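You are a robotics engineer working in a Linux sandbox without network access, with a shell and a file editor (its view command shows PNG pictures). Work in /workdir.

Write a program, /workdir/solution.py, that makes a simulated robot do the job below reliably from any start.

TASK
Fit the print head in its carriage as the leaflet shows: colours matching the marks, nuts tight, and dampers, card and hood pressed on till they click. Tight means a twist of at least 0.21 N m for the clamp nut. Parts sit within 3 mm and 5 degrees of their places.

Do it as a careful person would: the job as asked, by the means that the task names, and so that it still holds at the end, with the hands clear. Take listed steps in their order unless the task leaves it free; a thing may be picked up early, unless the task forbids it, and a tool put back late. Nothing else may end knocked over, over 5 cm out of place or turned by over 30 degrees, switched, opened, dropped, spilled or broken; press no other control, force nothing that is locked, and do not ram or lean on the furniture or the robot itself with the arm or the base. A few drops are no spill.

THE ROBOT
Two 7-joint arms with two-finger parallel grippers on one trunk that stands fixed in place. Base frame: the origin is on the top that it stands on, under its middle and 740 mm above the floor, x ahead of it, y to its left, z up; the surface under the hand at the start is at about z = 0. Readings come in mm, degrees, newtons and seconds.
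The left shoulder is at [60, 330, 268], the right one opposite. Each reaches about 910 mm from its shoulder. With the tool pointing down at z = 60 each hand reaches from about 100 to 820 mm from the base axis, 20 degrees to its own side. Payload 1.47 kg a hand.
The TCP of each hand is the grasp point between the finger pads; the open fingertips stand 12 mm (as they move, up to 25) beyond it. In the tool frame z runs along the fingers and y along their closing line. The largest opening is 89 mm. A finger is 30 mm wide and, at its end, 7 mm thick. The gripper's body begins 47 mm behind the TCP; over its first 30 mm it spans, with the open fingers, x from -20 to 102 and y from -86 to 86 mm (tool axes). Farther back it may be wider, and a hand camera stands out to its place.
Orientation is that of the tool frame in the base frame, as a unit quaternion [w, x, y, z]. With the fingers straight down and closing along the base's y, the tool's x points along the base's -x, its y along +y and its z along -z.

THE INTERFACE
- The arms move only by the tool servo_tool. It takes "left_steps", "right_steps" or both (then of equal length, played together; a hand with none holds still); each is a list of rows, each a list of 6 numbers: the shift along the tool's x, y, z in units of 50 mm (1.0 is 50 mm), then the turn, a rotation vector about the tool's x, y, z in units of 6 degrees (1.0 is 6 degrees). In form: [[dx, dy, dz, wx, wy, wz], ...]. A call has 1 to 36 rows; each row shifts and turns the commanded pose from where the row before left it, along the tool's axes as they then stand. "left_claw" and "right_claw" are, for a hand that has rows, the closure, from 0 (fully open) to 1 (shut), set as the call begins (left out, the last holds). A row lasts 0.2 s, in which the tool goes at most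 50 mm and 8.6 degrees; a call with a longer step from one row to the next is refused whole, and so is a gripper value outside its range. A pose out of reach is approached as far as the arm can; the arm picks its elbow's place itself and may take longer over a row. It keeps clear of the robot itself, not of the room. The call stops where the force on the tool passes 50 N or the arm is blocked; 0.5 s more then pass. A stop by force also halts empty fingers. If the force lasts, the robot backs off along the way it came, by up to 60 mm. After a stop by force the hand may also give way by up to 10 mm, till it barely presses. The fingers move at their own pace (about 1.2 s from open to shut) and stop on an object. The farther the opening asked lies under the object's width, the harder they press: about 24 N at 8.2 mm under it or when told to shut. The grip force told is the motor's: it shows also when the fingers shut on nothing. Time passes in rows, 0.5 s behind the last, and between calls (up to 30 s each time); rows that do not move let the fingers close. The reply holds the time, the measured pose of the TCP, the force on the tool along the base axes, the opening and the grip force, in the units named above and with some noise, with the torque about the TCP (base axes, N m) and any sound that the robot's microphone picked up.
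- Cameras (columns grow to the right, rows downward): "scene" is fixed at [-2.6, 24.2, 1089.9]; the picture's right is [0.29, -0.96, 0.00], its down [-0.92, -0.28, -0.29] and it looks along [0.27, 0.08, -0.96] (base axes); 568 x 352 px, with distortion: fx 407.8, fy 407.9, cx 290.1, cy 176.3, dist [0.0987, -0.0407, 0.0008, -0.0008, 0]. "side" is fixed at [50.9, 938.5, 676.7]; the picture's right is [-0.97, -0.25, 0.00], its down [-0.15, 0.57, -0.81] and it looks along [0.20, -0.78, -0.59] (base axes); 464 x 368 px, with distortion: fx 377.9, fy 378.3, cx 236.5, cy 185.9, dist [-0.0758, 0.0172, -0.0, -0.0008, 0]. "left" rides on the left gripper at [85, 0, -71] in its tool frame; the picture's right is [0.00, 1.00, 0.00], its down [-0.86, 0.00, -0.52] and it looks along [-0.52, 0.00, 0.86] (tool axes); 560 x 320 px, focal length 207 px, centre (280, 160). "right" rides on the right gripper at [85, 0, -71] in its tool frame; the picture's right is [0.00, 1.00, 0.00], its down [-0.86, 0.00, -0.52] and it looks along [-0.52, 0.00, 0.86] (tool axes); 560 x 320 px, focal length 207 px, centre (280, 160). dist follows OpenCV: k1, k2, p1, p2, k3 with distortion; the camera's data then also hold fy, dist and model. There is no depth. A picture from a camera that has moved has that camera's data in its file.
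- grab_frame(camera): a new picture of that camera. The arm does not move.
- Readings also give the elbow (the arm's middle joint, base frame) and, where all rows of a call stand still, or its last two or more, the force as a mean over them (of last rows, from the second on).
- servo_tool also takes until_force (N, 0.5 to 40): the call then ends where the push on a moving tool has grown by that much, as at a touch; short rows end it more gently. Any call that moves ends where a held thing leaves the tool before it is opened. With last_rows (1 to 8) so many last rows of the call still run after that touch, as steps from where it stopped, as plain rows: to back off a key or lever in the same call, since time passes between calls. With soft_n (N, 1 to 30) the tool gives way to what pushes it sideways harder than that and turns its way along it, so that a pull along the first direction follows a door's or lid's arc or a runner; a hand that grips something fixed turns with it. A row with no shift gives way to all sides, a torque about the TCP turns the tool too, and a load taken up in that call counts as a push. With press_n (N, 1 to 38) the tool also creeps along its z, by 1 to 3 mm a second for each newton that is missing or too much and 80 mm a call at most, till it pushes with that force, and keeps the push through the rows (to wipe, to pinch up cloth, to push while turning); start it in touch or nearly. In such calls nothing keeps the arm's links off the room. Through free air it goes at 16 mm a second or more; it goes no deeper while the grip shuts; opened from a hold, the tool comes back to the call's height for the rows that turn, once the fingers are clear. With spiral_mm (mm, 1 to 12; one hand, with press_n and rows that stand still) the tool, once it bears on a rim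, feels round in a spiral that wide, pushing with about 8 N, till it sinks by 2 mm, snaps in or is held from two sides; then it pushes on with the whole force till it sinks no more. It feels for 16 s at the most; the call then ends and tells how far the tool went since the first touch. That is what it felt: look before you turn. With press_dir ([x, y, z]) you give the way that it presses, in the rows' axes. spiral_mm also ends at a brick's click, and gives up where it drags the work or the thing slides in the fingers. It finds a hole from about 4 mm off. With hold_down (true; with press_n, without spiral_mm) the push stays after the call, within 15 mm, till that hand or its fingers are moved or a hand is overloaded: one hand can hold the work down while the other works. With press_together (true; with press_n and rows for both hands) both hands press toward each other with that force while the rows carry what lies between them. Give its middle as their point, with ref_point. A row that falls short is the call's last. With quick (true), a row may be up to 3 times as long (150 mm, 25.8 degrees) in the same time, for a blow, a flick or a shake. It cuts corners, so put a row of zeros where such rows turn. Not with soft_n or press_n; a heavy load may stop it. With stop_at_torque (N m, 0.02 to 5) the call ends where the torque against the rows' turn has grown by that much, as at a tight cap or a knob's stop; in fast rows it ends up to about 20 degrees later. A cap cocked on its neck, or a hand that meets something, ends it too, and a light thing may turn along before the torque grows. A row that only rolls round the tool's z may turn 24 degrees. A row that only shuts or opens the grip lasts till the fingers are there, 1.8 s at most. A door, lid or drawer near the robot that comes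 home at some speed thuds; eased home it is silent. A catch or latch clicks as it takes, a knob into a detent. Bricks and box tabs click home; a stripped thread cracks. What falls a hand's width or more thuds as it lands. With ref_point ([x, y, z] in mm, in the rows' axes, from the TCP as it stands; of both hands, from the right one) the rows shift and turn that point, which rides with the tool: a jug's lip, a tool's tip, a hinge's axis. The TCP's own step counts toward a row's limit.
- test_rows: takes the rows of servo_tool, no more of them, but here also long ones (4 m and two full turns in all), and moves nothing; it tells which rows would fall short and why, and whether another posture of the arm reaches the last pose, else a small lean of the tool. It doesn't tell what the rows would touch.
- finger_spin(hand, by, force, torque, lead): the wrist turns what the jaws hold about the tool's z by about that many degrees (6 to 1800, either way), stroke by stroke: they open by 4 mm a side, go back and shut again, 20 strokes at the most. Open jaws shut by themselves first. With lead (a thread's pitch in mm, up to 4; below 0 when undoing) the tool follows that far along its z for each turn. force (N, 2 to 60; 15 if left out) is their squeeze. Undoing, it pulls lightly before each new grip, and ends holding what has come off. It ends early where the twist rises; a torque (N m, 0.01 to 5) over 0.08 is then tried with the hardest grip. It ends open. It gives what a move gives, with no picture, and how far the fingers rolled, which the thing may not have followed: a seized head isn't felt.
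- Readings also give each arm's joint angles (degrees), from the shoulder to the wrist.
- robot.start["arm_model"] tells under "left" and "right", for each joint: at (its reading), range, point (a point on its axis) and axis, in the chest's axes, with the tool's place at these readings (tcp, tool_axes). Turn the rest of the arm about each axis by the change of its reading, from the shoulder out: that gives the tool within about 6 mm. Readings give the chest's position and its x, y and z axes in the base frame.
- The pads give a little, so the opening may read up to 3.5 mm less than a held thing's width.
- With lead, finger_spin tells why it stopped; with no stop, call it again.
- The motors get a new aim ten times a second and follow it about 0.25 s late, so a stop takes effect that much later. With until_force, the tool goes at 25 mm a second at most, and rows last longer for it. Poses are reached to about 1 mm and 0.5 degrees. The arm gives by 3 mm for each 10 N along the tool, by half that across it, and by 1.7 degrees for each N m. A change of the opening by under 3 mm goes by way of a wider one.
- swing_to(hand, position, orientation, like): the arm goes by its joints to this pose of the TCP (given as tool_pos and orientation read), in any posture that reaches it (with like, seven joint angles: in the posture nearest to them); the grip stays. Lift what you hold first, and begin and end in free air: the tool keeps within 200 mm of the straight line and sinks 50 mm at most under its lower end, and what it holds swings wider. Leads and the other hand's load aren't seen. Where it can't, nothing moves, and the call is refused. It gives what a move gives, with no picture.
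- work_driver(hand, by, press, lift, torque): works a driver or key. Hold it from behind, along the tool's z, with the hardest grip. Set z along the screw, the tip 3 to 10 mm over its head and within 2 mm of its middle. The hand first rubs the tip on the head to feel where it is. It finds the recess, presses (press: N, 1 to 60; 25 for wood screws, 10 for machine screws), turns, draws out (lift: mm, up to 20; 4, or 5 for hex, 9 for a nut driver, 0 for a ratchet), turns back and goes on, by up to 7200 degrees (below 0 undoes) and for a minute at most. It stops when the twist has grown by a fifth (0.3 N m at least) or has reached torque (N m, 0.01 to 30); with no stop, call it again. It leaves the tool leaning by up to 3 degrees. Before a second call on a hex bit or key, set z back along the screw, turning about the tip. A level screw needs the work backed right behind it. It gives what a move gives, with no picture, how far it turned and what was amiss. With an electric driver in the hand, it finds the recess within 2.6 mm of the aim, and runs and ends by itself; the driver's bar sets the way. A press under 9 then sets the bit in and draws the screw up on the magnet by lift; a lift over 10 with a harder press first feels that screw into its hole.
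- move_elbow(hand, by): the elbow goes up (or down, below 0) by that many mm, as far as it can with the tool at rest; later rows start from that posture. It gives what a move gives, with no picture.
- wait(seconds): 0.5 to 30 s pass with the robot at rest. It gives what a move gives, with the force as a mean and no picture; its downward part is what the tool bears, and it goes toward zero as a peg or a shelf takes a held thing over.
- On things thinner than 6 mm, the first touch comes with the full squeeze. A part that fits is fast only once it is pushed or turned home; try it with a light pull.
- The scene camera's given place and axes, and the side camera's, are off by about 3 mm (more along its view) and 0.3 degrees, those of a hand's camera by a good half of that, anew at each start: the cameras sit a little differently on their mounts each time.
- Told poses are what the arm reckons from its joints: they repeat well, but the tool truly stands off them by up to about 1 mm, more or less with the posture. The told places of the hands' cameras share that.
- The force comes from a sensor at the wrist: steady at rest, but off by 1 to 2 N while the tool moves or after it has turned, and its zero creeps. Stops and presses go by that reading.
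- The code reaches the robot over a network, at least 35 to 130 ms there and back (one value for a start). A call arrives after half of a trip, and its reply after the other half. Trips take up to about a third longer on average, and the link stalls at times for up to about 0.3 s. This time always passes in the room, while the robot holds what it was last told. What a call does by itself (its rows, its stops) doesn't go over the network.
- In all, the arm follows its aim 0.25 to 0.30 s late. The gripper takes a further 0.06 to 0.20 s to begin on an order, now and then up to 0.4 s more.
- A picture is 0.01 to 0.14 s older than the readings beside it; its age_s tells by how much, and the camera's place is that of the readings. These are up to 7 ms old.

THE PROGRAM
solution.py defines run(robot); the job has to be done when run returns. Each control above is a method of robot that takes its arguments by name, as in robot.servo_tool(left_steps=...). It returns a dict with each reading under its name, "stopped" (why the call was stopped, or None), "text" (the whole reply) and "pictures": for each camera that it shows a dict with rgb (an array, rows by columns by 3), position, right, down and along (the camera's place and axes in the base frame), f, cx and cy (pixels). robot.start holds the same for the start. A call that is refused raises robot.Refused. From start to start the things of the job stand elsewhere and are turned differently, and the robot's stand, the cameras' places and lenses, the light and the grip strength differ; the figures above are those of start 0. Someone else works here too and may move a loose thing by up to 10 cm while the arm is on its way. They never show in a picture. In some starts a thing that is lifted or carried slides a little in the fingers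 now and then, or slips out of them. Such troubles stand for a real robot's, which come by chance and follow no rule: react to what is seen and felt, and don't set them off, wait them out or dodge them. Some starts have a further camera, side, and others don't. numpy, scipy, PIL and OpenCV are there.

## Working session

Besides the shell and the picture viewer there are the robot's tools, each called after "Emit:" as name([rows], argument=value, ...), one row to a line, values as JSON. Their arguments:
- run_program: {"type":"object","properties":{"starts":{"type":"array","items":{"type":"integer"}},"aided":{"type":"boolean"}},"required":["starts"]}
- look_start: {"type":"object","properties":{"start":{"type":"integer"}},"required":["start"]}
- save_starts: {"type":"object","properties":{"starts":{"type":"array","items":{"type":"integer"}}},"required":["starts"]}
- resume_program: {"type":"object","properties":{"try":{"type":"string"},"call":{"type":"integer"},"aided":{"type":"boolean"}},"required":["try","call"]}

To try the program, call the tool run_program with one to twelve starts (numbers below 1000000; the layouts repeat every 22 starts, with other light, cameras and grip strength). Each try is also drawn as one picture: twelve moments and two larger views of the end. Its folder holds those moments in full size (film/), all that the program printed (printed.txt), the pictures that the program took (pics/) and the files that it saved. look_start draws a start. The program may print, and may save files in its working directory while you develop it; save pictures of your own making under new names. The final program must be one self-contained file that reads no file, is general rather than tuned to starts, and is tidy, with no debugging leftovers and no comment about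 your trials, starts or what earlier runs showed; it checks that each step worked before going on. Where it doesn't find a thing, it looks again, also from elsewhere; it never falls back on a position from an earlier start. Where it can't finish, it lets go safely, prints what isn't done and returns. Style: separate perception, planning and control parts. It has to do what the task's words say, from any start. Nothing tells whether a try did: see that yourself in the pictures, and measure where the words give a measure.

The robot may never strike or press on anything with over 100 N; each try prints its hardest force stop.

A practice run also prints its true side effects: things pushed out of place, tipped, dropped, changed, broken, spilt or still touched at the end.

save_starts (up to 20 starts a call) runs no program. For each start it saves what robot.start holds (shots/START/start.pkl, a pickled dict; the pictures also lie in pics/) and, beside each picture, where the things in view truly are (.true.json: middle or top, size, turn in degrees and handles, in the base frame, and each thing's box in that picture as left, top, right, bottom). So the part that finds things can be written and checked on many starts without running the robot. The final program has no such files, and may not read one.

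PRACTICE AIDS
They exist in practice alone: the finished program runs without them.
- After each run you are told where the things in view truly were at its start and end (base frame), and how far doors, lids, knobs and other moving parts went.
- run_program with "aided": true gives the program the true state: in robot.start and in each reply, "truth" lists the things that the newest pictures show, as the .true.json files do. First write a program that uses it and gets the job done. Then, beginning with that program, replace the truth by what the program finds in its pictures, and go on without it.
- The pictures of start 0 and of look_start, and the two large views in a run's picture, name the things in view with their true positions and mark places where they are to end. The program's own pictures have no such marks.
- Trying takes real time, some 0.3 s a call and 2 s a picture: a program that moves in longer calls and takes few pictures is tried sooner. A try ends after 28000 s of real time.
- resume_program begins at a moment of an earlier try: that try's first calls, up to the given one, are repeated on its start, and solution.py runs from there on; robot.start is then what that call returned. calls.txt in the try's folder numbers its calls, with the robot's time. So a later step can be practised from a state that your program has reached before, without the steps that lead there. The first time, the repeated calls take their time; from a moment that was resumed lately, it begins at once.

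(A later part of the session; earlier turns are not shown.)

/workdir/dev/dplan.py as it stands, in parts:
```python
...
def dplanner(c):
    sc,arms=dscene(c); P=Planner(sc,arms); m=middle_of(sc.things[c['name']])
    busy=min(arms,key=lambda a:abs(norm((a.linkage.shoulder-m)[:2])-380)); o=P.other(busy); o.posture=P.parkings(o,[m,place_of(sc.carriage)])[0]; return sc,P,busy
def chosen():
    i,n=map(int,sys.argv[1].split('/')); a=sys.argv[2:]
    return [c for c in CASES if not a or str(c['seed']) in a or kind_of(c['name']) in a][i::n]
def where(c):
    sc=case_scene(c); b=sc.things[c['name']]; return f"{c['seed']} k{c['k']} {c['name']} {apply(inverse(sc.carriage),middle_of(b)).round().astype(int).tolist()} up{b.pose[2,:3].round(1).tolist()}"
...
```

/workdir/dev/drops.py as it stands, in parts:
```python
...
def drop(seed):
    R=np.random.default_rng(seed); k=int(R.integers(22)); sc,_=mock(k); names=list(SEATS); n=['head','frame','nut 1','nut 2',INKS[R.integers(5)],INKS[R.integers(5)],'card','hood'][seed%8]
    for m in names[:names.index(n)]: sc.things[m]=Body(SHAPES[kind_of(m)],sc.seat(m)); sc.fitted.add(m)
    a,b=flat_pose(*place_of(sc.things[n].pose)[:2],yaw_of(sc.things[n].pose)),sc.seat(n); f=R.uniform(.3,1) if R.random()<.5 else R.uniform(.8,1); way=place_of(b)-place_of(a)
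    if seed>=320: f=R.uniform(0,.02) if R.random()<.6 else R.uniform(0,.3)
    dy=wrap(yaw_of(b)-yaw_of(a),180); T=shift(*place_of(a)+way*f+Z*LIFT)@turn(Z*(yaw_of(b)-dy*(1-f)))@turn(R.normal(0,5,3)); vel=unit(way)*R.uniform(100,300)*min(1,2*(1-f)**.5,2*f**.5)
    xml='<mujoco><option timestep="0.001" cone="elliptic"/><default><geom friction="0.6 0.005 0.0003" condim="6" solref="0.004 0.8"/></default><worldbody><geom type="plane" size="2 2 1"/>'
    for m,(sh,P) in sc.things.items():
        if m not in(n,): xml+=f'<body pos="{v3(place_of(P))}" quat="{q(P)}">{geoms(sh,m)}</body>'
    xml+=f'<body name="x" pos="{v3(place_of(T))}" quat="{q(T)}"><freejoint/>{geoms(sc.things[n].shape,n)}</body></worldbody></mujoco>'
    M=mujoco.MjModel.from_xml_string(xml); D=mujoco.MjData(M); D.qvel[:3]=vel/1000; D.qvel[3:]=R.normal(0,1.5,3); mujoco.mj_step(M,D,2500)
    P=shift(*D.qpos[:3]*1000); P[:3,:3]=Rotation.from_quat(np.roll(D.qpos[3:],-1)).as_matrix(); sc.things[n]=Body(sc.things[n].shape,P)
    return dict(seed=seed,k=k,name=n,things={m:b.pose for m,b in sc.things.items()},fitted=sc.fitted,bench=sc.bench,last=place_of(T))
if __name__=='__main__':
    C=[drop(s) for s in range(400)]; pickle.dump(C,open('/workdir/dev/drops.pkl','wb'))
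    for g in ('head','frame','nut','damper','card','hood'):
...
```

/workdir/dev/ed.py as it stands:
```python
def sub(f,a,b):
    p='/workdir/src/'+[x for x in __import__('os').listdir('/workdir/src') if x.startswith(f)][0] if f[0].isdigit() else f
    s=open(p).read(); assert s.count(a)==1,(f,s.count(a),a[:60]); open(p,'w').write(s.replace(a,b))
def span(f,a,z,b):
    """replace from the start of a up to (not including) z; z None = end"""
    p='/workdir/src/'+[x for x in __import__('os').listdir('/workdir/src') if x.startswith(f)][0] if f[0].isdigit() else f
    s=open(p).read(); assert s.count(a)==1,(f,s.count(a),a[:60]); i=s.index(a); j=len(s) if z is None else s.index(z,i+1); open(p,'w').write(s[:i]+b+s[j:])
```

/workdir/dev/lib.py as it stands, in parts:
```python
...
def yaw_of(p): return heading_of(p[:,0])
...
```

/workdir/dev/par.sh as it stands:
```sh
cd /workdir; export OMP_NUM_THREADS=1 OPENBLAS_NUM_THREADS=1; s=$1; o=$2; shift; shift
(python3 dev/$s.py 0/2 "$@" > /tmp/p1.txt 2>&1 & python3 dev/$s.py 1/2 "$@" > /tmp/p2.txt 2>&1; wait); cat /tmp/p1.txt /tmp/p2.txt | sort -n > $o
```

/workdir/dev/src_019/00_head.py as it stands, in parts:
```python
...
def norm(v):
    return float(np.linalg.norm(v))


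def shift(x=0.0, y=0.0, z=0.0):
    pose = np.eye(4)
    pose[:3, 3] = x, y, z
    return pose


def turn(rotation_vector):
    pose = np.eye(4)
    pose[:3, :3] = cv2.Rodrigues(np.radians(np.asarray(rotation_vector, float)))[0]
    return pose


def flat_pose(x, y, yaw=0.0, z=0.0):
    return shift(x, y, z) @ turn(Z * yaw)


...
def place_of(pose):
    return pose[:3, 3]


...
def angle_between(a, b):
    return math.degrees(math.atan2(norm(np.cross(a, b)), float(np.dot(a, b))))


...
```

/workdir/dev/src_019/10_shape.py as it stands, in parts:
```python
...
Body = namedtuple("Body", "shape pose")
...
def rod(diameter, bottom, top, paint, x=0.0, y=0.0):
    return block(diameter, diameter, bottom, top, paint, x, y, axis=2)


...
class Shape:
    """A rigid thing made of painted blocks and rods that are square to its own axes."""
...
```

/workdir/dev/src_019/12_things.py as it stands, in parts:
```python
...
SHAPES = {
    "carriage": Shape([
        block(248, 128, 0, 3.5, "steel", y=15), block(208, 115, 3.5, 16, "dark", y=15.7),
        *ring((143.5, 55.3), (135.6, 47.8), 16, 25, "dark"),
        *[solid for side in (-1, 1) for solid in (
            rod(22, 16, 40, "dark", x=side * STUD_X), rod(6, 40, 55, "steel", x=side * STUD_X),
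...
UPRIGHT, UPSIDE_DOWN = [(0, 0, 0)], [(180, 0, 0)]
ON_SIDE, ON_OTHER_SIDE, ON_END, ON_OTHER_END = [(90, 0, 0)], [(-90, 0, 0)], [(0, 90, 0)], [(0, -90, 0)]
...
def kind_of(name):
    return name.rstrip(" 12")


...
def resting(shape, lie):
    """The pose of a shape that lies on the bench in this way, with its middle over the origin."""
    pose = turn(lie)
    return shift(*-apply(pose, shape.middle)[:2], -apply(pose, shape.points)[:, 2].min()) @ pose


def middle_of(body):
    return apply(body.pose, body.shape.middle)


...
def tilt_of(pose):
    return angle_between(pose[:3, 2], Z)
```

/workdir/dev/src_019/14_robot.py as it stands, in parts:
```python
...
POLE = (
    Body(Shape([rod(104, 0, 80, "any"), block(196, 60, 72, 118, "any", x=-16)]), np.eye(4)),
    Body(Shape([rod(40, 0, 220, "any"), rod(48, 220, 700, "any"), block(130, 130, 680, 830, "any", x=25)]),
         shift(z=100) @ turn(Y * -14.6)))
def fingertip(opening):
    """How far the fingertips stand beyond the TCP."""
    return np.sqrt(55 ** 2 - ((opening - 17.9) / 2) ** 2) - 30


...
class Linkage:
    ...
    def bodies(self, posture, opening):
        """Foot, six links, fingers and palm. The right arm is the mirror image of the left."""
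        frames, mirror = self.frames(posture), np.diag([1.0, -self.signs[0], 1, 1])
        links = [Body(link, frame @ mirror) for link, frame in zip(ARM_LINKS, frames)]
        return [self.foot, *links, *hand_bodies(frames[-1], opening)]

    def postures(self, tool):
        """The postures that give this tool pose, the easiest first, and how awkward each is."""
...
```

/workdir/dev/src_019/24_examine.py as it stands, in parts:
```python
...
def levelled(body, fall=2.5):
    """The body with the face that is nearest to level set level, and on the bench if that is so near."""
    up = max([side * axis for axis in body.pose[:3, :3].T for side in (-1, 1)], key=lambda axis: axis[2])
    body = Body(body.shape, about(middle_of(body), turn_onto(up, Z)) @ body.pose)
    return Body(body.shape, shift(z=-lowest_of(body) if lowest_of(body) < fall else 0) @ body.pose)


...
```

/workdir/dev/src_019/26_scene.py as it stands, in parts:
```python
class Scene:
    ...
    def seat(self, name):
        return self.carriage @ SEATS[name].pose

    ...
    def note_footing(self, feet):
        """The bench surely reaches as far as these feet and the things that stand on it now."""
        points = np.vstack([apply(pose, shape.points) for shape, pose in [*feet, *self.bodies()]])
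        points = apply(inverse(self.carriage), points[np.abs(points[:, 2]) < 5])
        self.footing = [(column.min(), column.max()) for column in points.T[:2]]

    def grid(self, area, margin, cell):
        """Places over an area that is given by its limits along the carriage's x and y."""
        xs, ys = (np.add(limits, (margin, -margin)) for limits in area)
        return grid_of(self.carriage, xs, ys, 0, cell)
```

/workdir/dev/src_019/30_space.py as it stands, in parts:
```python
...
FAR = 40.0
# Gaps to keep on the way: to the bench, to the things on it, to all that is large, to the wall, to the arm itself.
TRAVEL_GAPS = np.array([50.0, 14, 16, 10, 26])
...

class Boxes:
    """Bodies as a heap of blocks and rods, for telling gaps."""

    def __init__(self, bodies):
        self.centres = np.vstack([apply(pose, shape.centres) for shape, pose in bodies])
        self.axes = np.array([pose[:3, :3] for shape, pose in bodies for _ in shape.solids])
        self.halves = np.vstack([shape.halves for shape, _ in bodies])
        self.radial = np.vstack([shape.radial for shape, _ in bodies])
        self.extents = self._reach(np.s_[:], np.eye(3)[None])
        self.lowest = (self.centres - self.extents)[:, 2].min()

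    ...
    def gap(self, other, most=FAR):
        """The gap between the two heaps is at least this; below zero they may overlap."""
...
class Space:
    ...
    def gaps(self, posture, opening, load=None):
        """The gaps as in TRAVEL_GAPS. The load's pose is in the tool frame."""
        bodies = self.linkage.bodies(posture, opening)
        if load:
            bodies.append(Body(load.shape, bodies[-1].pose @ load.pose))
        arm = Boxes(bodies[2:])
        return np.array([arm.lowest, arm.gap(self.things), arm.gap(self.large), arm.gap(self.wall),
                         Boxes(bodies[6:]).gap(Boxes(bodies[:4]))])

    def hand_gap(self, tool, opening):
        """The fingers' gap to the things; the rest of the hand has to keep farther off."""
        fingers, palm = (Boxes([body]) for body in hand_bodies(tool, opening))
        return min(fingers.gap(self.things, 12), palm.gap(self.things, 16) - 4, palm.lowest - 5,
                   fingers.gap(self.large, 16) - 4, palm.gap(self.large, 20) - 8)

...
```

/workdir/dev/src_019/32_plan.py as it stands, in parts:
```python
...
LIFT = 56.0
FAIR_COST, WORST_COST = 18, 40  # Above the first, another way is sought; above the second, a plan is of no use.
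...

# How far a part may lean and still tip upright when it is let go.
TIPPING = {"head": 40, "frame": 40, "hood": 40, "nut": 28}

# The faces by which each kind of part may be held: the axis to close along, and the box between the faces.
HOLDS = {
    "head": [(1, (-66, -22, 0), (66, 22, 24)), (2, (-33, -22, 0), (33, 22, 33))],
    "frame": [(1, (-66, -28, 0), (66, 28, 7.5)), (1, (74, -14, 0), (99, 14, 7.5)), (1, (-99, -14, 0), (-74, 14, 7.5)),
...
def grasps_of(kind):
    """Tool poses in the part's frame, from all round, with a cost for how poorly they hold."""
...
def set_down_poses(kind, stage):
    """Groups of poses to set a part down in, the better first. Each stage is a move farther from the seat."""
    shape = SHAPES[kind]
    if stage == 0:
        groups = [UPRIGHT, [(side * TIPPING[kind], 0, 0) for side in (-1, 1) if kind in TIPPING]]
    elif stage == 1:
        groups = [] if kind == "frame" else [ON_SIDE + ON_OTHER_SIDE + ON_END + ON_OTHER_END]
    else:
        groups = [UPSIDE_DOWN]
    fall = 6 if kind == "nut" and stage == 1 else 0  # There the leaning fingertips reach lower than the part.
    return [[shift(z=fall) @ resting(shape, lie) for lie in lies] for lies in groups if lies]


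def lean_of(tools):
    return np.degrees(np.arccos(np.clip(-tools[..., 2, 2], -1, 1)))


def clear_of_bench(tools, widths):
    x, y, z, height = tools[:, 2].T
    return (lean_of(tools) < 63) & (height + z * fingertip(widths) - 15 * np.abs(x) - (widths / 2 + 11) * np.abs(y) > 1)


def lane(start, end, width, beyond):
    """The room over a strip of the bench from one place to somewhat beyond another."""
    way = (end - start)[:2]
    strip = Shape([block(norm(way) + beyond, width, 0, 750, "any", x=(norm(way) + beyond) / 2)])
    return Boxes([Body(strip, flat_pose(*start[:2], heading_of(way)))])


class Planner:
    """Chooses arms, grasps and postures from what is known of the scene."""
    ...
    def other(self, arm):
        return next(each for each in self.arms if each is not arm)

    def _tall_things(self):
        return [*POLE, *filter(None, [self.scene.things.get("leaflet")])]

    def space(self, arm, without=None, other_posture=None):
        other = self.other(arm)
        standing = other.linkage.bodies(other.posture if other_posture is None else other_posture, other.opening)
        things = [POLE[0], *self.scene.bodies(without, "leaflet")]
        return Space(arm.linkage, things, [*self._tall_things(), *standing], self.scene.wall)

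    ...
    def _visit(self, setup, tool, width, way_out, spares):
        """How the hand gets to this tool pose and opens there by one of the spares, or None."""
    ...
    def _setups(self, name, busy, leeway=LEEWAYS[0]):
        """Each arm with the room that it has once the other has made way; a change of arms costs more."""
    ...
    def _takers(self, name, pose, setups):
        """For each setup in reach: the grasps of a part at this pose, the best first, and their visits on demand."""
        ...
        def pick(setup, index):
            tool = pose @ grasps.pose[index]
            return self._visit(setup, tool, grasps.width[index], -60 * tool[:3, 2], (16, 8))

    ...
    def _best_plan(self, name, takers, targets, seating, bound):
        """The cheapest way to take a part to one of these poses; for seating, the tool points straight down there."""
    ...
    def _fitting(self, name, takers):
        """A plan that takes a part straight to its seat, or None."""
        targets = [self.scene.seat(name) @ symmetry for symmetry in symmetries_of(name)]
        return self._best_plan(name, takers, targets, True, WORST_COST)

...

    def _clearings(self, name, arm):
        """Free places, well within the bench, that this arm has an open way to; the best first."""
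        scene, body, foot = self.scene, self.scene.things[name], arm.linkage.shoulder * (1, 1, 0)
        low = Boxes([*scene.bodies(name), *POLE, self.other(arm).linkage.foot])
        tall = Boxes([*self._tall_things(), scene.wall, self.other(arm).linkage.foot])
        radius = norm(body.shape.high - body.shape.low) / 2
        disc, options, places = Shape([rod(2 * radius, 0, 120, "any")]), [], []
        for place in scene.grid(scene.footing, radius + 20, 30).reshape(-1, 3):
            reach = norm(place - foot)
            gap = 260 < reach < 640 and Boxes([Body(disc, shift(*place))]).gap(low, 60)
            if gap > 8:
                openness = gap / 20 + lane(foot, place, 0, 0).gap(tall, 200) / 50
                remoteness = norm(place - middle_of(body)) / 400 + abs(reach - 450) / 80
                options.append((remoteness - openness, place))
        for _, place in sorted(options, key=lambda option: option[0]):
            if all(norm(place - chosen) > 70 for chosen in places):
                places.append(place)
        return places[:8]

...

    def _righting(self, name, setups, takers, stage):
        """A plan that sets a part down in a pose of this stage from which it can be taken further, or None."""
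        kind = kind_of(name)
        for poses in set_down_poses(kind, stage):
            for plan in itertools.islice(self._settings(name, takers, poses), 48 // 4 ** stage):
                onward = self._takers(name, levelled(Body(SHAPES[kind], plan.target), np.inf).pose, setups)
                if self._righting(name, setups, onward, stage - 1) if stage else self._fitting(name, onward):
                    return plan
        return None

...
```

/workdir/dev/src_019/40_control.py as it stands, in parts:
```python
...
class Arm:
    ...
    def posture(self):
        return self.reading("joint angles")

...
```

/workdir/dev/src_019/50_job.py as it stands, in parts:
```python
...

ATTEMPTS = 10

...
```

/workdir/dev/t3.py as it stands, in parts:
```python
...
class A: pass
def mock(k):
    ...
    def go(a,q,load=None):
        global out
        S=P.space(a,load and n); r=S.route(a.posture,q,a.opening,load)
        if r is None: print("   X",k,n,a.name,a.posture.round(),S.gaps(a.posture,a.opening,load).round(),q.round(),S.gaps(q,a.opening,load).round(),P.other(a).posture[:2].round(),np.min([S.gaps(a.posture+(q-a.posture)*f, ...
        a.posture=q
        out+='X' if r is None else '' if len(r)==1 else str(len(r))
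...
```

```bash
cd /workdir && export OMP_NUM_THREADS=1 OPENBLAS_NUM_THREADS=1 && python3 - <<'E'
exec(open('dev/ed.py').read())
sub('32','(2, (-33, -22, 0), (33, 22, 33))','(2, (-33, -22, 0), (33, 22, 30))')
sub('50','ATTEMPTS = 10','ATTEMPTS = 14')
span('30','# Gaps to keep on the way','\n\nclass Boxes','''# Gaps to keep: to the bench, to the things on it, to all that is large, to the wall, to the arm itself,
# and of forearm and wrist alone to the bench and its things.
TRAVEL_GAPS = np.array([50.0, 14, 16, 10, 26, 14])
WORK_GAPS = np.array([-np.inf, -np.inf, 13, 3, 25, 14])
''')
span('30','        arm = Boxes(bodies[2:])\n','\n    def hand_gap','''        arm, forearm = Boxes(bodies[2:]), Boxes(bodies[4:7])
        itself = min(Boxes(bodies[6:]).gap(Boxes(bodies[:4])), Boxes(bodies[5:6]).gap(Boxes(bodies[:3])) + 8)
        return np.array([arm.lowest, arm.gap(self.things), arm.gap(self.large), arm.gap(self.wall), itself,
                         min(forearm.lowest, forearm.gap(self.things))])
''')
span('32','# How far a part may lean and still','\n# The faces','''# The leans, as turns from upright, from which a part tips upright when it is let go.
TIPPING = {"head": [40 * X], "frame": [40 * X, 30 * Y], "hood": [40 * X], "nut": [28 * X]}
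''')
sub('32','[UPRIGHT, [(side * TIPPING[kind], 0, 0) for side in (-1, 1) if kind in TIPPING]]','[UPRIGHT, *([-lean, lean] for lean in TIPPING.get(kind, []))]')
span('32','    x, y, z, height = tools[:, 2].T','\n\ndef lane','''    x, y, z, height = tools[:, 2].T
    lowest = height + z * fingertip(widths) - 15 * np.abs(x) - (widths / 2 + 11) * np.abs(y)
    return (lowest > 1) & (lean_of(tools) < np.where(height > 75, 93, 63))
''')
E
grep -n "gaps(" src/*.py dev/t3.py | cut -c1-170; cat dev/lib.py | head -30; time sh dev/par.sh dplan /tmp/o.txt frame; cat /tmp/o.txt | grep -v "1.0\] fr[0-9]*/0 [0-9]*s"
```

```text
src/30_space.py:58:    def gaps(self, posture, opening, load=None):
src/30_space.py:79:            gaps = self.gaps(postures[index], opening, load)
src/30_space.py:91:        if self.gaps(end, opening)[2] < WORK_GAPS[2] - 5:
src/30_space.py:105:        self.end_gaps = [space.gaps(posture, opening, load) for posture in self.ends]
src/30_space.py:110:        return (self.space.gaps(posture, self.opening, self.load) >= needed).all()
src/32_plan.py:113:            cramped = np.maximum(TRAVEL_GAPS - space.gaps(posture, arm.opening), 0).sum()
src/32_plan.py:114:            barred = (space_now.gaps(posture, arm.opening) < TRAVEL_GAPS).any()
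src/32_plan.py:148:            if (space.gaps(candidate, WIDEST) >= TRAVEL_GAPS + 4).all() and space.in_sight(eye, point, radius):
dev/t3.py:22:        if r is None: print("   X",k,n,a.name,a.posture.round(),S.gaps(a.posture,a.opening,load).round(),q.round(),S.gaps(q,a.opening,load).round(),P.other(a
import pickle,sys,glob,time,json
import numpy as np
np.set_printoptions(precision=2,suppress=True,linewidth=170)
def load_src(upto='99'):
    for f in sorted(glob.glob('/workdir/src/*.py')):
        if f.split('/')[-1][:2]<=upto: exec(compile(open(f).read(),f,'exec'),globals())
def yaw_of(p): return heading_of(p[:,0])
def toolpose(rd,h):
    T=np.eye(4);q=rd[h+'_orientation'];T[:3,:3]=Rotation.from_quat([*q[1:],q[0]]).as_matrix();T[:3,3]=rd[h+'_tool_pos'];return T
def grid(ims,cols,name='/workdir/v/m.png'):
    ims=list(ims); H=max(i.shape[0] for i in ims); W=max(i.shape[1] for i in ims)
    ims=[np.pad(i,((0,H-i.shape[0]),(0,W-i.shape[1]),(0,0))) for i in ims]
    while len(ims)%cols: ims.append(ims[0]*0)
    cv2.imwrite(name,np.vstack([np.hstack(ims[i:i+cols]) for i in range(0,len(ims),cols)]))
def bgr(a): return np.ascontiguousarray(np.clip(a,0,255).astype(np.uint8)[:,:,::-1])
def rectify(v,P,ax,ay,xs,ys,sc,step=20,gain=1):
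    """image on the plane through P's origin spanned by local axes ax, ay"""
    gx,gy=np.meshgrid(np.arange(xs[0],xs[1],1/sc),np.arange(ys[0],ys[1],1/sc))
    pts=apply(P,gx[...,None]*np.array(ax)+gy[...,None]*np.array(ay)); px=v.project(pts)
    im=bgr(255*(v.sample(px)/255)**(1/gain)*v.shows(px)[...,None]); ov=im.copy()
    for x in range(-(-xs[0]//step)*step,xs[1],step):
        cv2.line(ov,(int((x-xs[0])*sc),0),(int((x-xs[0])*sc),9999),(255,0,0),1)
    for y in range(-(-ys[0]//step)*step,ys[1],step):
        cv2.line(ov,(0,int((y-ys[0])*sc)),(9999,int((y-ys[0])*sc)),(255,0,0),1)
    im=cv2.addWeighted(im,.75,ov,.25,0)
    for x in range(-(-xs[0]//step)*step,xs[1],step): cv2.putText(im,str(x),(int((x-xs[0])*sc)-10,10),0,.33,(0,0,255),1)
    for y in range(-(-ys[0]//step)*step,ys[1],step): cv2.putText(im,str(y),(0,int((y-ys[0])*sc)+4),0,.33,(0,0,255),1)
    return im
def start(k): return pickle.load(open(f'/workdir/shots/{k}/start.pkl','rb'))
def overlay(v,bodies,sc=1.5,col=(0,0,255)):
9 k9 frame [-9, -52, 19] up[0.0, 0.5, 0.9] fr20/0 1s
25 k11 frame [13, -53, 19] up[-0.0, 0.5, 0.9] fr19/0 1s
33 k19 frame [-37, 25, 44] up[-0.0, -0.8, 0.6] fr16/40 fr4/0 6s
41 k14 frame [-4, -62, 36] up[0.0, 0.7, -0.7] fr17/40 fr4/0 11s
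49 k0 frame [-4, 14, 53] up[0.1, -0.3, 0.9] fr6/0 0s
57 k1 frame [-25, 11, 56] up[-0.0, -0.5, 0.9] fr5/0 0s
65 k3 frame [-36, -75, 19] up[-0.0, 0.4, 0.9] fr24/0 fr4/0 1s
73 k18 frame [1, 5, 58] up[0.0, -0.5, 0.8] fr7/0 0s
97 k3 frame [-4, 33, 39] up[-0.0, -0.6, 0.8] fr16/0 1s
105 k6 frame [-88, 6, 37] up[0.3, -0.4, 0.9] fr9/0 1s
113 k6 frame [-73, 8, 38] up[0.2, -0.4, 0.9] fr7/0 1s
121 k5 frame [-11, 34, 40] up[0.0, -0.5, 0.9] fr13/0 1s
137 k10 frame [-56, -10, 44] up[0.2, 0.4, 0.9] fr13/0 1s
145 k11 frame [10, -45, 25] up[-0.0, 0.7, 0.7] FAIL 1s
169 k19 frame [-47, 14, 43] up[0.1, -0.4, 0.9] fr5/0 0s
185 k6 frame [-112, 14, 36] up[0.3, -0.2, 0.9] fr5/0 0s
201 k6 frame [-68, 2, 46] up[0.4, -0.0, 0.9] fr6/0 0s
209 k15 frame [-36, -26, 41] up[-0.0, 0.8, 0.7] fr17/40 fr5/0 13s
241 k9 frame [-14, -43, 25] up[0.0, 0.8, 0.7] fr23/0 fr5/0 1s
281 k11 frame [14, -60, 18] up[0.0, 0.4, 0.9] fr18/0 0s
297 k4 frame [-103, 2, 34] up[0.2, 0.4, 0.9] fr8/0 0s
305 k6 frame [-74, 7, 39] up[0.3, -0.3, 0.9] fr6/0 0s
313 k6 frame [-19, 6, 58] up[-0.1, -0.4, 0.9] fr6/0 0s
361 k15 frame [-160, -10, 28] up[0.2, -0.4, 0.9] fr5/0 0s
real	0m35.252s
user	0m58.990s
sys	0m0.248s
```

```bash
cd /workdir && export OMP_NUM_THREADS=1 OPENBLAS_NUM_THREADS=1 && cat > dev/drops2.py <<'E'
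src=open('/workdir/dev/drops.py').read().split("if __name__=='__main__':\n    C=")[0].replace("@turn(R.normal(0,5,3));","@turn(R.normal(0,5,3))@shift(z=12)@turn(X*180);").replace("if seed>=320:","if 0:")
exec(src)
C=pickle.load(open('/workdir/dev/drops.pkl','rb'))[:400]+[drop(s) for s in range(401,401+8*40,8)]; pickle.dump(C,open('/workdir/dev/drops.pkl','wb'))
E
python3 dev/drops2.py; seq 401 8 720 > /tmp/SU; time sh dev/par.sh dplan /tmp/o.txt $(cat /tmp/SU); cat /tmp/o.txt
```

```text
401 k9 frame [-12, -5, 55] up[-0.0, -0.5, -0.9] fr17/40 fr4/0 7s
409 k2 frame [-17, 3, 53] up[-0.0, 0.2, -1.0] fr26/30 fr3/0 3s
417 k3 frame [1, 3, 51] up[0.1, 0.1, -1.0] fr34/30 fr4/0 1s
425 k4 frame [-28, 4, 56] up[-0.1, 0.2, -1.0] fr19/30 fr4/0 2s
433 k5 frame [-19, 3, 53] up[-0.0, 0.0, -1.0] fr34/30 fr3/0 2s
441 k13 frame [-3, -5, 55] up[0.0, -0.4, -0.9] fr22/40 fr4/0 2s
449 k18 frame [5, 33, 38] up[-0.0, 0.7, -0.7] fr39/40 fr5/0 5s
457 k6 frame [-67, 2, 47] up[0.4, 0.1, -0.9] fr34/40 fr4/0 3s
465 k5 frame [-16, 27, 39] up[-0.0, 0.7, -0.7] fr29/40 fr3/0 10s
473 k7 frame [-191, -40, 11] up[0.1, 0.0, -1.0] FAIL 3s
481 k12 frame [-27, -3, 56] up[-0.1, -0.2, -1.0] FAIL 1s
489 k21 frame [-44, 11, 42] up[0.1, 0.4, -0.9] fr21/30 fr4/0 2s
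497 k4 frame [-6, 0, 56] up[0.0, 0.0, -1.0] fr36/30 fr5/0 3s
505 k17 frame [-1, 0, 56] up[0.0, -0.0, -1.0] fr31/30 fr4/0 1s
513 k21 frame [-40, 27, 38] up[0.0, 0.7, -0.7] fr23/40 fr4/0 14s
521 k3 frame [-39, -84, 12] up[-0.0, -0.1, -1.0] ma2/0 FAIL 9s
529 k4 frame [-25, -2, 53] up[-0.0, -0.0, -1.0] fr37/30 fr4/0 2s
537 k5 frame [-64, 70, 19] up[0.1, -0.3, 0.9] fr5/0 0s
545 k7 frame [-1, 2, 50] up[-0.0, 0.0, -1.0] FAIL 4s
553 k14 frame [-8, -61, 36] up[-0.0, -0.7, 0.7] fr16/40 fr4/0 11s
561 k4 frame [-45, 3, 49] up[0.0, -0.0, -1.0] fr38/30 fr6/0 5s
569 k7 frame [-17, -1, 53] up[-0.0, -0.0, -1.0] fr23/30 fr4/0 2s
577 k9 frame [-36, -51, 17] up[-0.0, -0.6, -0.8] fr31/40 fr4/0 8s
585 k2 frame [-6, 5, 55] up[0.0, 0.4, -0.9] fr20/40 fr4/0 5s
593 k21 frame [-41, 4, 48] up[0.0, 0.1, -1.0] FAIL 7s
601 k6 frame [22, -10, 53] up[-0.1, -0.4, -0.9] fr29/30 fr4/0 2s
609 k19 frame [-21, 1, 53] up[-0.1, 0.0, -1.0] fr23/30 fr4/0 2s
617 k14 frame [-5, -14, 51] up[0.1, -0.4, -0.9] fr30/30 fr4/0 2s
625 k8 frame [-15, 0, 56] up[0.0, -0.0, -1.0] fr28/30 fr4/0 2s
633 k13 frame [-140, 12, 28] up[0.1, 0.6, -0.8] fr17/40 fr4/0 6s
641 k16 frame [-3, -4, 50] up[-0.0, -0.0, -1.0] ye5/0 bl2/0 FAIL 15s
649 k14 frame [1, 1, 56] up[0.0, 0.0, -1.0] fr28/30 fr4/0 2s
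657 k5 frame [1, 0, 46] up[-0.0, -0.0, -1.0] FAIL 8s
665 k19 frame [-58, 14, 43] up[0.0, 0.6, -0.8] fr20/40 fr4/0 6s
673 k19 frame [-44, 5, 49] up[0.0, 0.1, -1.0] FAIL 4s
681 k14 frame [5, 4, 56] up[-0.0, 0.5, -0.9] fr17/40 fr4/0 9s
689 k6 frame [-179, 15, 11] up[0.1, 0.0, -1.0] FAIL 2s
697 k16 frame [1, 2, 50] up[0.1, 0.0, -1.0] fr29/30 fr4/0 2s
705 k4 frame [-36, 2, 51] up[0.1, 0.0, -1.0] fr29/30 fr5/0 3s
713 k10 frame [-49, 5, 48] up[0.1, 0.1, -1.0] FAIL 6s
real	1m49.240s
user	3m9.860s
sys	0m0.141s
```

```bash
cd /workdir && export OMP_NUM_THREADS=1 OPENBLAS_NUM_THREADS=1 && cat > dev/t26.py <<'E'
import sys; sys.argv=['x','0/1']
exec(open('/workdir/dev/dplan.py').read().split("if __name__=='__main__':\n  for c")[0])
sh=SHAPES['frame']; P0=resting(sh,(180,0,0)); G=grasps_of('frame'); poses=np.array([g.pose for g in G]); w=np.array([g.width for g in G])
ok=clear_of_bench(P0@poses,w)
for th in (30,35,40,45):
  T=resting(sh,Y*th); ok2=ok&clear_of_bench(T@poses,w)
  print(th,[(place_of(G[i].pose).round().tolist(),round(G[i].cost,1),round(lean_of(P0@poses[i])),round(lean_of(T@poses[i])),round((T@poses[i])[2,3])) for i in np.flatnonzero(ok2)])
print([(place_of(G[i].pose).round().tolist(),round(G[i].cost,1)) for i in np.flatnonzero(ok&(lean_of(P0@poses)>55))])
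E
python3 dev/t26.py
```

```text
30 []
35 [([-58.0, 0.0, -13.0], np.float64(6.5), 60, 85, 79), ([-58.0, 0.0, -13.0], np.float64(6.5), 60, 85, 79)]
40 [([-51.0, 0.0, -14.0], np.float64(6.5), 60, 80, 85), ([-58.0, 0.0, -13.0], np.float64(6.5), 60, 80, 90), ([-51.0, 0.0, -14.0], np.float64(6.5), 60, 80, 85), ([-58.0, 0.0, -13.0], np.float64(6.5), 60, 80, 90)]
45 [([-51.0, 0.0, -14.0], np.float64(6.5), 60, 75, 96), ([-58.0, 0.0, -13.0], np.float64(6.5), 60, 75, 101), ([-64.0, 0.0, -15.0], np.float64(8.4), 45, 90, 105), ([-64.0, 0.0, -15.0], np.float64(8.4), 45, 90, 105), ([-51.0, 0.0, -14.0], np.float64(6.5), 60, 75, 96), ([-58.0, 0.0, -13.0], np.float64(6.5), 60, 75, 101)]
[([-51.0, 0.0, -14.0], np.float64(6.5)), ([-58.0, 0.0, -13.0], np.float64(6.5)), ([51.0, 0.0, -14.0], np.float64(6.5)), ([58.0, 0.0, -13.0], np.float64(6.5)), ([51.0, 0.0, -14.0], np.float64(6.5)), ([58.0, 0.0, -13.0], np.float64(6.5)), ([-51.0, 0.0, -14.0], np.float64(6.5)), ([-58.0, 0.0, -13.0], np.float64(6.5))]
```

```bash
cd /workdir && export OMP_NUM_THREADS=1 OPENBLAS_NUM_THREADS=1 && python3 - <<'E'
exec(open('dev/ed.py').read())
sub('32','"frame": [40 * X, 30 * Y]','"frame": [40 * X, 30 * Y, 40 * Y]')
sub('32','''    elif stage == 1:
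        groups = [] if kind == "frame" else [ON_SIDE + ON_OTHER_SIDE + ON_END + ON_OTHER_END]
''','''    elif stage == 1 and kind != "frame":
        groups = [ON_SIDE + ON_OTHER_SIDE + ON_END + ON_OTHER_END]
''')
E
time sh dev/par.sh dplan /tmp/o.txt $(cat /tmp/SU) 145; cat /tmp/o.txt | grep -v "\] fr[12][0-9]/[34]0 fr"
```

```text
145 k11 frame [10, -45, 25] up[-0.0, 0.7, 0.7] FAIL 2s
417 k3 frame [1, 3, 51] up[0.1, 0.1, -1.0] fr34/30 fr4/0 1s
433 k5 frame [-19, 3, 53] up[-0.0, 0.0, -1.0] fr34/30 fr3/0 2s
449 k18 frame [5, 33, 38] up[-0.0, 0.7, -0.7] fr39/40 fr5/0 5s
457 k6 frame [-67, 2, 47] up[0.4, 0.1, -0.9] fr34/40 fr4/0 3s
473 k7 frame [-191, -40, 11] up[0.1, 0.0, -1.0] FAIL 80s
481 k12 frame [-27, -3, 56] up[-0.1, -0.2, -1.0] FAIL 1s
497 k4 frame [-6, 0, 56] up[0.0, 0.0, -1.0] fr36/30 fr5/0 3s
505 k17 frame [-1, 0, 56] up[0.0, -0.0, -1.0] fr31/30 fr4/0 1s
529 k4 frame [-25, -2, 53] up[-0.0, -0.0, -1.0] fr37/30 fr4/0 2s
537 k5 frame [-64, 70, 19] up[0.1, -0.3, 0.9] fr5/0 0s
577 k9 frame [-36, -51, 17] up[-0.0, -0.6, -0.8] fr31/40 fr4/0 8s
617 k14 frame [-5, -14, 51] up[0.1, -0.4, -0.9] fr30/30 fr4/0 2s
689 k6 frame [-179, 15, 11] up[0.1, 0.0, -1.0] FAIL 60s
real	2m29.285s
user	4m52.856s
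sys	0m0.274s
```

```bash
cd /workdir && export OMP_NUM_THREADS=1 OPENBLAS_NUM_THREADS=1 && cat > dev/t27.py <<'E'
import sys; seeds=sys.argv[1:]; sys.argv=['x','0/1']+seeds
exec(open('/workdir/dev/dplan.py').read().split("if __name__=='__main__':\n  for c")[0])
for c in chosen():
    sc,P,busy=dplanner(c); n=c['name']; print(where(c),np.round(sc.footing).tolist())
    for a in P.arms: print(' ',a.name,[p[:2].round().tolist() for p in P._clearings(n,a)])
for k in range(22):
    sc,arms=mock(k); sc.note_footing([a.linkage.foot for a in arms]); sc.things['head']=Body(SHAPES['head'],sc.seat('head')); P=Planner(sc,arms); print(k,[len(P._clearings('frame',a)) for a in arms],end='; ')
E
python3 dev/t27.py 145 473 481 689
```

```text
145 k11 frame [10, -45, 25] up[-0.0, 0.7, 0.7] [[-277.0, 575.0], [-394.0, 230.0]]
  left []
  right []
473 k7 frame [-191, -40, 11] up[0.1, 0.0, -1.0] [[-499.0, 613.0], [-343.0, 219.0]]
  left [[270.0, 596.0], [180.0, 596.0], [270.0, 506.0], [210.0, -94.0], [150.0, -154.0], [210.0, -214.0]]
  right [[210.0, -94.0]]
481 k12 frame [-27, -3, 56] up[-0.1, -0.2, -1.0] [[-411.0, 563.0], [-293.0, 202.0]]
  left []
  right []
689 k6 frame [-179, 15, 11] up[0.1, 0.0, -1.0] [[-387.0, 624.0], [-344.0, 248.0]]
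  left [[420.0, 477.0], [483.0, 414.0], [356.0, 541.0], [293.0, 477.0]]
  right []
0 [3, 1]; 1 [2, 6]; 2 [3, 6]; 3 [2, 1]; 4 [2, 1]; 5 [2, 3]; 6 [4, 0]; 7 [6, 1]; 8 [4, 0]; 9 [2, 2]; 10 [1, 0]; 11 [0, 0]; 12 [0, 0]; 13 [4, 0]; 14 [3, 1]; 15 [1, 1]; 16 [2, 1]; 17 [3, 0]; 18 [1, 0]; 19 [5, 0]; 20 [2, 5]; 21 [3, 5]; 
```

```bash
cd /workdir && export OMP_NUM_THREADS=1 OPENBLAS_NUM_THREADS=1 && python3 - <<'E'
exec(open('dev/ed.py').read())
span('32','    def _clearings(self','    def _righting(','''    def _low_things(self, name):
        return Boxes([*self.scene.bodies(name), *POLE, *(arm.linkage.foot for arm in self.arms)])

    def _clearings(self, name, arm):
        """Places with some room for a part, well within the bench, that this arm has an open way to; the best first."""
        scene, body, foot = self.scene, self.scene.things[name], arm.linkage.shoulder * (1, 1, 0)
        low, tall = self._low_things(name), Boxes([*self._tall_things(), scene.wall, self.other(arm).linkage.foot])
        radius = norm(body.shape.high - body.shape.low) / 2
        disc, options, places = Shape([rod(2 * radius, -200, 200, "any")]), [], []
        for place in scene.grid(scene.footing, radius + 20, 30).reshape(-1, 3):
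            reach = norm(place - foot)
            gap = Boxes([Body(disc, shift(*place))]).gap(low, 60) if 260 < reach < 640 else -np.inf
            if gap > min(8, 45 - radius):
                openness = gap / 20 + lane(foot, place, 0, 0).gap(tall, 200) / 50
                remoteness = norm(place - middle_of(body)) / 400 + abs(reach - 450) / 80
                options.append((remoteness - openness, place))
        for _, place in sorted(options, key=lambda option: option[0]):
            if all(norm(place - chosen) > 70 for chosen in places):
                places.append(place)
        return places[:8]

    def _settings(self, name, takers, poses):
        """Plans that set a part down in the open in one of these poses; if on its side, with its top toward the arm."""
        def suits(target, inward):
            body = Body(SHAPES[kind_of(name)], target)
            facing = abs(tilt_of(target) - 90) > 1 or angle_between(target[:3, 2], inward) < 35
            return facing and Boxes([body, levelled(body, np.inf)]).gap(low) > 8

        low, clearings = self._low_things(name), {arm: self._clearings(name, arm) for arm in self.arms}
        while any(clearings.values()):
            plans = []
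            for arm in filter(clearings.get, self.arms):
                place, own = clearings[arm].pop(0), [taker for taker in takers if taker.setup.arm is arm]
                found = []
                for pose, yaw in itertools.product(poses, range(0, 360, 45)):
                    target = flat_pose(*place[:2], yaw) @ pose
                    if suits(target, (arm.linkage.shoulder - place) * (1, 1, 0)):
                        bound = min([plan.cost + 1.5 for plan in found], default=WORST_COST)
                        found += filter(None, [self._best_plan(name, own, [target], False, bound)])
                plans += sorted(found, key=lambda plan: plan.cost)[:3]
            yield from sorted(plans, key=lambda plan: plan.cost)

''')
E
python3 dev/t27.py 145 473 481 689; time sh dev/par.sh dplan /tmp/o.txt $(cat /tmp/SU) 145; cat /tmp/o.txt | grep -v "\] fr[12][0-9]/[34]0 fr"
```

```text
145 k11 frame [10, -45, 25] up[-0.0, 0.7, 0.7] [[-277.0, 575.0], [-394.0, 230.0]]
  left [[328.0, 344.0], [-181.0, 4.0], [-96.0, 89.0], [10.0, -102.0], [31.0, -208.0]]
  right [[201.0, 216.0], [159.0, 132.0], [286.0, 259.0], [-11.0, 174.0], [116.0, 216.0], [-75.0, 110.0], [-181.0, 4.0]]
473 k7 frame [-191, -40, 11] up[0.1, 0.0, -1.0] [[-499.0, 613.0], [-343.0, 219.0]]
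  left [[270.0, 596.0], [180.0, 596.0], [270.0, 506.0], [360.0, 596.0], [330.0, 446.0], [210.0, -94.0], [150.0, -154.0], [270.0, -34.0]]
  right [[210.0, -94.0], [420.0, -244.0], [270.0, -34.0], [330.0, -244.0], [270.0, -154.0], [120.0, 176.0], [180.0, -4.0], [120.0, 56.0]]
481 k12 frame [-27, -3, 56] up[-0.1, -0.2, -1.0] [[-411.0, 563.0], [-293.0, 202.0]]
  left [[300.0, 458.0], [180.0, -22.0], [330.0, 368.0], [180.0, -112.0], [180.0, -232.0], [120.0, 68.0]]
  right [[180.0, -22.0], [360.0, -262.0], [120.0, 188.0], [120.0, 98.0], [180.0, 248.0]]
689 k6 frame [-179, 15, 11] up[0.1, 0.0, -1.0] [[-387.0, 624.0], [-344.0, 248.0]]
  left [[420.0, 477.0], [483.0, 414.0], [356.0, 541.0], [293.0, 477.0], [356.0, 414.0], [483.0, 329.0], [568.0, 329.0], [526.0, 244.0]]
  right [[102.0, 117.0], [17.0, 159.0], [208.0, 223.0], [-68.0, 117.0], [-174.0, 11.0], [-68.0, -95.0]]
0 [8, 7]; 1 [8, 8]; 2 [8, 8]; 3 [8, 8]; 4 [8, 8]; 5 [8, 8]; 6 [8, 6]; 7 [8, 8]; 8 [8, 8]; 9 [8, 8]; 10 [8, 8]; 11 [5, 7]; 12 [6, 5]; 13 [8, 7]; 14 [8, 7]; 15 [8, 8]; 16 [8, 8]; 17 [8, 8]; 18 [8, 8]; 19 [8, 8]; 20 [8, 8]; 21 [8, 8]; 145 k11 frame [10, -45, 25] up[-0.0, 0.7, 0.7] fr31/40 fr5/0 13s
417 k3 frame [1, 3, 51] up[0.1, 0.1, -1.0] fr32/30 fr4/0 2s
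433 k5 frame [-19, 3, 53] up[-0.0, 0.0, -1.0] fr34/30 fr3/0 3s
449 k18 frame [5, 33, 38] up[-0.0, 0.7, -0.7] fr35/40 fr5/0 9s
457 k6 frame [-67, 2, 47] up[0.4, 0.1, -0.9] fr34/40 fr4/0 4s
473 k7 frame [-191, -40, 11] up[0.1, 0.0, -1.0] FAIL 130s
497 k4 frame [-6, 0, 56] up[0.0, 0.0, -1.0] fr30/30 fr5/0 2s
505 k17 frame [-1, 0, 56] up[0.0, -0.0, -1.0] fr31/30 fr4/0 2s
537 k5 frame [-64, 70, 19] up[0.1, -0.3, 0.9] fr5/0 0s
577 k9 frame [-36, -51, 17] up[-0.0, -0.6, -0.8] fr31/40 fr4/0 8s
617 k14 frame [-5, -14, 51] up[0.1, -0.4, -0.9] fr30/30 fr4/0 2s
689 k6 frame [-179, 15, 11] up[0.1, 0.0, -1.0] FAIL 129s
real	3m48.276s
user	7m30.138s
sys	0m0.220s
```

```bash
cd /workdir && export OMP_NUM_THREADS=1 OPENBLAS_NUM_THREADS=1 && cat > dev/t28.py <<'E'
import sys; seeds=sys.argv[1:]; sys.argv=['x','0/1']+seeds
exec(open('/workdir/dev/dplan.py').read().split("if __name__=='__main__':\n  for c")[0])
for c in chosen():
    sc,P,busy=dplanner(c); n=c['name']; print(where(c),busy.name); S=P._setups(n,busy); T=P._takers(n,sc.things[n].pose,S)
    print([(t.setup.arm.name,sum(t.visit(i) is not None for i in range(len(t.grasps.cost)))) for t in T])
    for p in itertools.islice(P._settings(n,T,set_down_poses('frame',1)[0]),12):
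        O=P._takers(n,p.target,S)
        print(p.arm.name,place_of(p.target).round(),round(yaw_of(p.target)),round(p.cost),[(t.setup.arm.name[0],sorted({int(round(lean_of(t.visit(i).tool))) for i in range(len(t.grasps.cost)) if t.visit(i)})[-1:]) for t in O])
E
python3 dev/t28.py 473 689
```

```text
473 k7 frame [-191, -40, 11] up[0.1, 0.0, -1.0] left
[('left', 155), ('left', 155), ('left', 155), ('right', 26), ('right', 26), ('right', 26)]
left [270. 596.  13.] 0 6 [('l', [60]), ('l', [60]), ('l', [60])]
left [270. 596.  13.] -45 6 [('l', [60]), ('l', [60]), ('l', [60])]
left [270. 596.  13.] 180 6 [('l', [60]), ('l', [60]), ('l', [60])]
right [210. -94.  13.] -45 15 [('l', [15]), ('l', [30]), ('l', [30]), ('r', [60]), ('r', [60]), ('r', [60])]
right [210. -94.  13.] 90 15 [('l', [45]), ('l', [45]), ('l', [45]), ('r', [45]), ('r', [45]), ('r', [30])]
right [210. -94.  13.] 0 16 [('l', [45]), ('l', [45]), ('l', [45]), ('r', [45]), ('r', [45]), ('r', [45])]
left [180. 596.  13.] -45 6 [('l', [60]), ('l', [60]), ('l', [60])]
left [180. 596.  13.] -90 6 [('l', [60]), ('l', [60]), ('l', [60])]
left [180. 596.  13.] 0 6 [('l', [60]), ('l', [60]), ('l', [60])]
right [ 420. -244.   13.] -90 15 [('l', [60]), ('l', [60]), ('l', [60]), ('r', [60]), ('r', [60]), ('r', [60])]
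right [ 420. -244.   13.] 90 15 [('l', [60]), ('l', [60]), ('l', [60]), ('r', [60]), ('r', [60]), ('r', [60])]
right [ 420. -244.   13.] 45 16 [('l', [30]), ('l', [30]), ('l', [30]), ('r', [30]), ('r', [30]), ('r', [30])]
689 k6 frame [-179, 15, 11] up[0.1, 0.0, -1.0] left
[('left', 143), ('left', 143), ('right', 66), ('right', 66), ('right', 66)]
left [420. 477.  13.] -90 4 [('l', [60]), ('l', [60]), ('r', [45]), ('r', [45]), ('r', [45])]
left [420. 477.  13.] -45 4 [('l', [60]), ('l', [60]), ('r', []), ('r', []), ('r', [])]
left [420. 477.  13.] -135 4 [('l', [60]), ('l', [60]), ('r', [60]), ('r', []), ('r', [60])]
right [102. 117.  13.] 0 11 [('l', [30]), ('l', [30]), ('r', [30]), ('r', [30]), ('r', [30])]
left [483. 414.  13.] -135 4 [('l', [45]), ('l', [45]), ('r', [45]), ('r', [45]), ('r', [45])]
left [483. 414.  13.] -90 4 [('l', [60]), ('l', [60]), ('r', [60]), ('r', [60]), ('r', [60])]
left [483. 414.  13.] -45 4 [('l', [60]), ('l', [60]), ('r', []), ('r', []), ('r', [])]
right [ 17. 159.  13.] 0 11 [('l', [60]), ('l', [60]), ('r', [60]), ('r', [60]), ('r', [60])]
left [356. 541.  13.] -45 4 [('l', [60]), ('l', [60])]
left [356. 541.  13.] -135 4 [('l', [60]), ('l', [60])]
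left [356. 541.  13.] 180 4 [('l', [60]), ('l', [60])]
left [293. 477.  13.] -135 5 [('l', [60]), ('l', [60]), ('r', []), ('r', []), ('r', [])]
```

```bash
cd /workdir && export OMP_NUM_THREADS=1 OPENBLAS_NUM_THREADS=1 && grep "^521" /tmp/o.txt; cat > dev/t28.py <<'E'
import sys; seeds=sys.argv[1:]; sys.argv=['x','0/1']+seeds
exec(open('/workdir/dev/dplan.py').read().split("if __name__=='__main__':\n  for c")[0])
for c in chosen():
    sc,P,busy=dplanner(c); n=c['name']; print(where(c),busy.name); S=P._setups(n,busy); T=P._takers(n,sc.things[n].pose,S)
    for p in itertools.islice(P._settings(n,T,set_down_poses('frame',1)[0]),3):
        O=P._takers(n,levelled(Body(SHAPES[n],p.target),np.inf).pose,S)
        for g in set_down_poses('frame',0):
          for q in itertools.islice(P._settings(n,O,g),2):
            L=levelled(Body(SHAPES[n],q.target),np.inf)
            f=P._fitting(n,P._takers(n,L.pose,S))
            print(q.arm.name,place_of(q.target).round(),round(tilt_of(q.target)),round(q.cost),q.pick.posture.round(),q.put.posture.round(),tilt_of(L.pose),f and f.cost)
    print('direct',P._fitting(n,P._takers(n,flat_pose(*place_of(p.target)[:2]),S)) is not None)
E
python3 dev/t28.py 473 689
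```

```text
521 k3 frame [-39, -84, 12] up[-0.0, -0.1, -1.0] fr27/40 fr4/0 2s
473 k7 frame [-191, -40, 11] up[0.1, 0.0, -1.0] left
direct True
689 k6 frame [-179, 15, 11] up[0.1, 0.0, -1.0] left
direct True
```

```bash
cd /workdir && export OMP_NUM_THREADS=1 OPENBLAS_NUM_THREADS=1 && cat > dev/t28.py <<'E'
import sys; seeds=sys.argv[1:]; sys.argv=['x','0/1']+seeds
exec(open('/workdir/dev/dplan.py').read().split("if __name__=='__main__':\n  for c")[0])
for c in chosen():
    sc,P,busy=dplanner(c); n=c['name']; print(where(c),busy.name); S=P._setups(n,busy); T=P._takers(n,sc.things[n].pose,S)
    for p in itertools.islice(P._settings(n,T,set_down_poses('frame',1)[0]),2):
        O=P._takers(n,levelled(Body(SHAPES[n],p.target),np.inf).pose,S); t=O[0]; G=t.grasps
        for pose in set_down_poses('frame',0)[-1]:
          ok=np.flatnonzero(clear_of_bench(pose@G.pose,G.width)); print([(i,round(lean_of(pose@G.pose[i])),round(G.cost[i]),t.visit(i) and round(t.visit(i).cost)) for i in ok])
          i=ok[0]
          for yaw in range(0,360,45):
            tool=flat_pose(*place_of(p.target)[:2],yaw)@pose@G.pose[i]; ps,cs=t.setup.arm.linkage.postures(tool); v=P._visit(t.setup,tool,56,Z*LIFT,(12,7))
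            print('  ',yaw,round(t.setup.space.hand_gap(tool,68)),len(ps),len(ps) and (ps[0].round(),cs[0].round(1),t.setup.space.gaps(ps[0],68).round()),v and v.cost)
        break
E
python3 dev/t28.py 473
```

```text
473 k7 frame [-191, -40, 11] up[0.1, 0.0, -1.0] left
[(np.int64(86), 80, 10, 1), (np.int64(88), 80, 10, None), (np.int64(90), 80, 11, 1), (np.int64(92), 80, 11, None)]
   0 -18 24 (array([-24.,  52.,  -2.,  86., -28., 116., -20.]), np.float64(0.6), array([-13.,  31.,  40.,  40.,  40.,  40.])) None
   45 -18 23 (array([-48.,  68.,  -0.,  56.,  -4., 136.,  -4.]), np.float64(0.1), array([-13.,  40.,  40.,  40.,  40.,  40.])) None
   90 -18 24 (array([-70.,  58.,  -1.,  75.,  23., 124.,  16.]), np.float64(0.5), array([-13.,  40.,  40.,  40.,  40.,  40.])) None
   135 -18 23 (array([-94.,  38.,   3., 115.,  43.,  99.,  20.]), np.float64(0.9), array([-13.,  40.,  40.,  40.,  40.,  40.])) None
   180 -18 22 (array([-107.,   18.,    1.,  154.,   73.,   82.,    8.]), np.float64(1.3), array([-13.,  40.,  40.,  40.,  40.,  40.])) None
   225 -18 7 (array([ 124.,   86.,  -16.,  176., -117.,   10.,  100.]), np.float64(4.9), array([-13.,  26., -45.,  40., -65.,  13.])) None
   270 -18 36 (array([ 54.,  19., -47., 165., -80.,  67.,  -4.]), np.float64(3.4), array([-13.,  40.,  40.,  40.,  40.,  40.])) None
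   315 -18 22 (array([-11.,  32.,   4., 126., -53.,  95., -16.]), np.float64(1.1), array([-13.,  27.,  40.,  40.,  40.,  35.])) None
[(np.int64(87), 80, 10, 4), (np.int64(89), 80, 10, None), (np.int64(91), 80, 11, 4), (np.int64(93), 80, 11, None)]
   0 -18 22 (array([-107.,   18.,    1.,  154.,   73.,   82.,    8.]), np.float64(1.3), array([-13.,  40.,  40.,  40.,  40.,  40.])) None
   45 -18 7 (array([ 124.,   86.,  -16.,  176., -117.,   10.,  100.]), np.float64(4.9), array([-13.,  26., -45.,  40., -65.,  13.])) None
   90 -18 36 (array([ 54.,  19., -47., 165., -80.,  67.,  -4.]), np.float64(3.4), array([-13.,  40.,  40.,  40.,  40.,  40.])) None
   135 -18 22 (array([-11.,  32.,   4., 126., -53.,  95., -16.]), np.float64(1.1), array([-13.,  27.,  40.,  40.,  40.,  35.])) None
   180 -18 24 (array([-24.,  52.,  -2.,  86., -28., 116., -20.]), np.float64(0.6), array([-13.,  31.,  40.,  40.,  40.,  40.])) None
   225 -18 23 (array([-48.,  68.,  -0.,  56.,  -4., 136.,  -4.]), np.float64(0.1), array([-13.,  40.,  40.,  40.,  40.,  40.])) None
   270 -18 24 (array([-70.,  58.,  -1.,  75.,  23., 124.,  16.]), np.float64(0.5), array([-13.,  40.,  40.,  40.,  40.,  40.])) None
   315 -18 23 (array([-94.,  38.,   3., 115.,  43.,  99.,  20.]), np.float64(0.9), array([-13.,  40.,  40.,  40.,  40.,  40.])) None
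```

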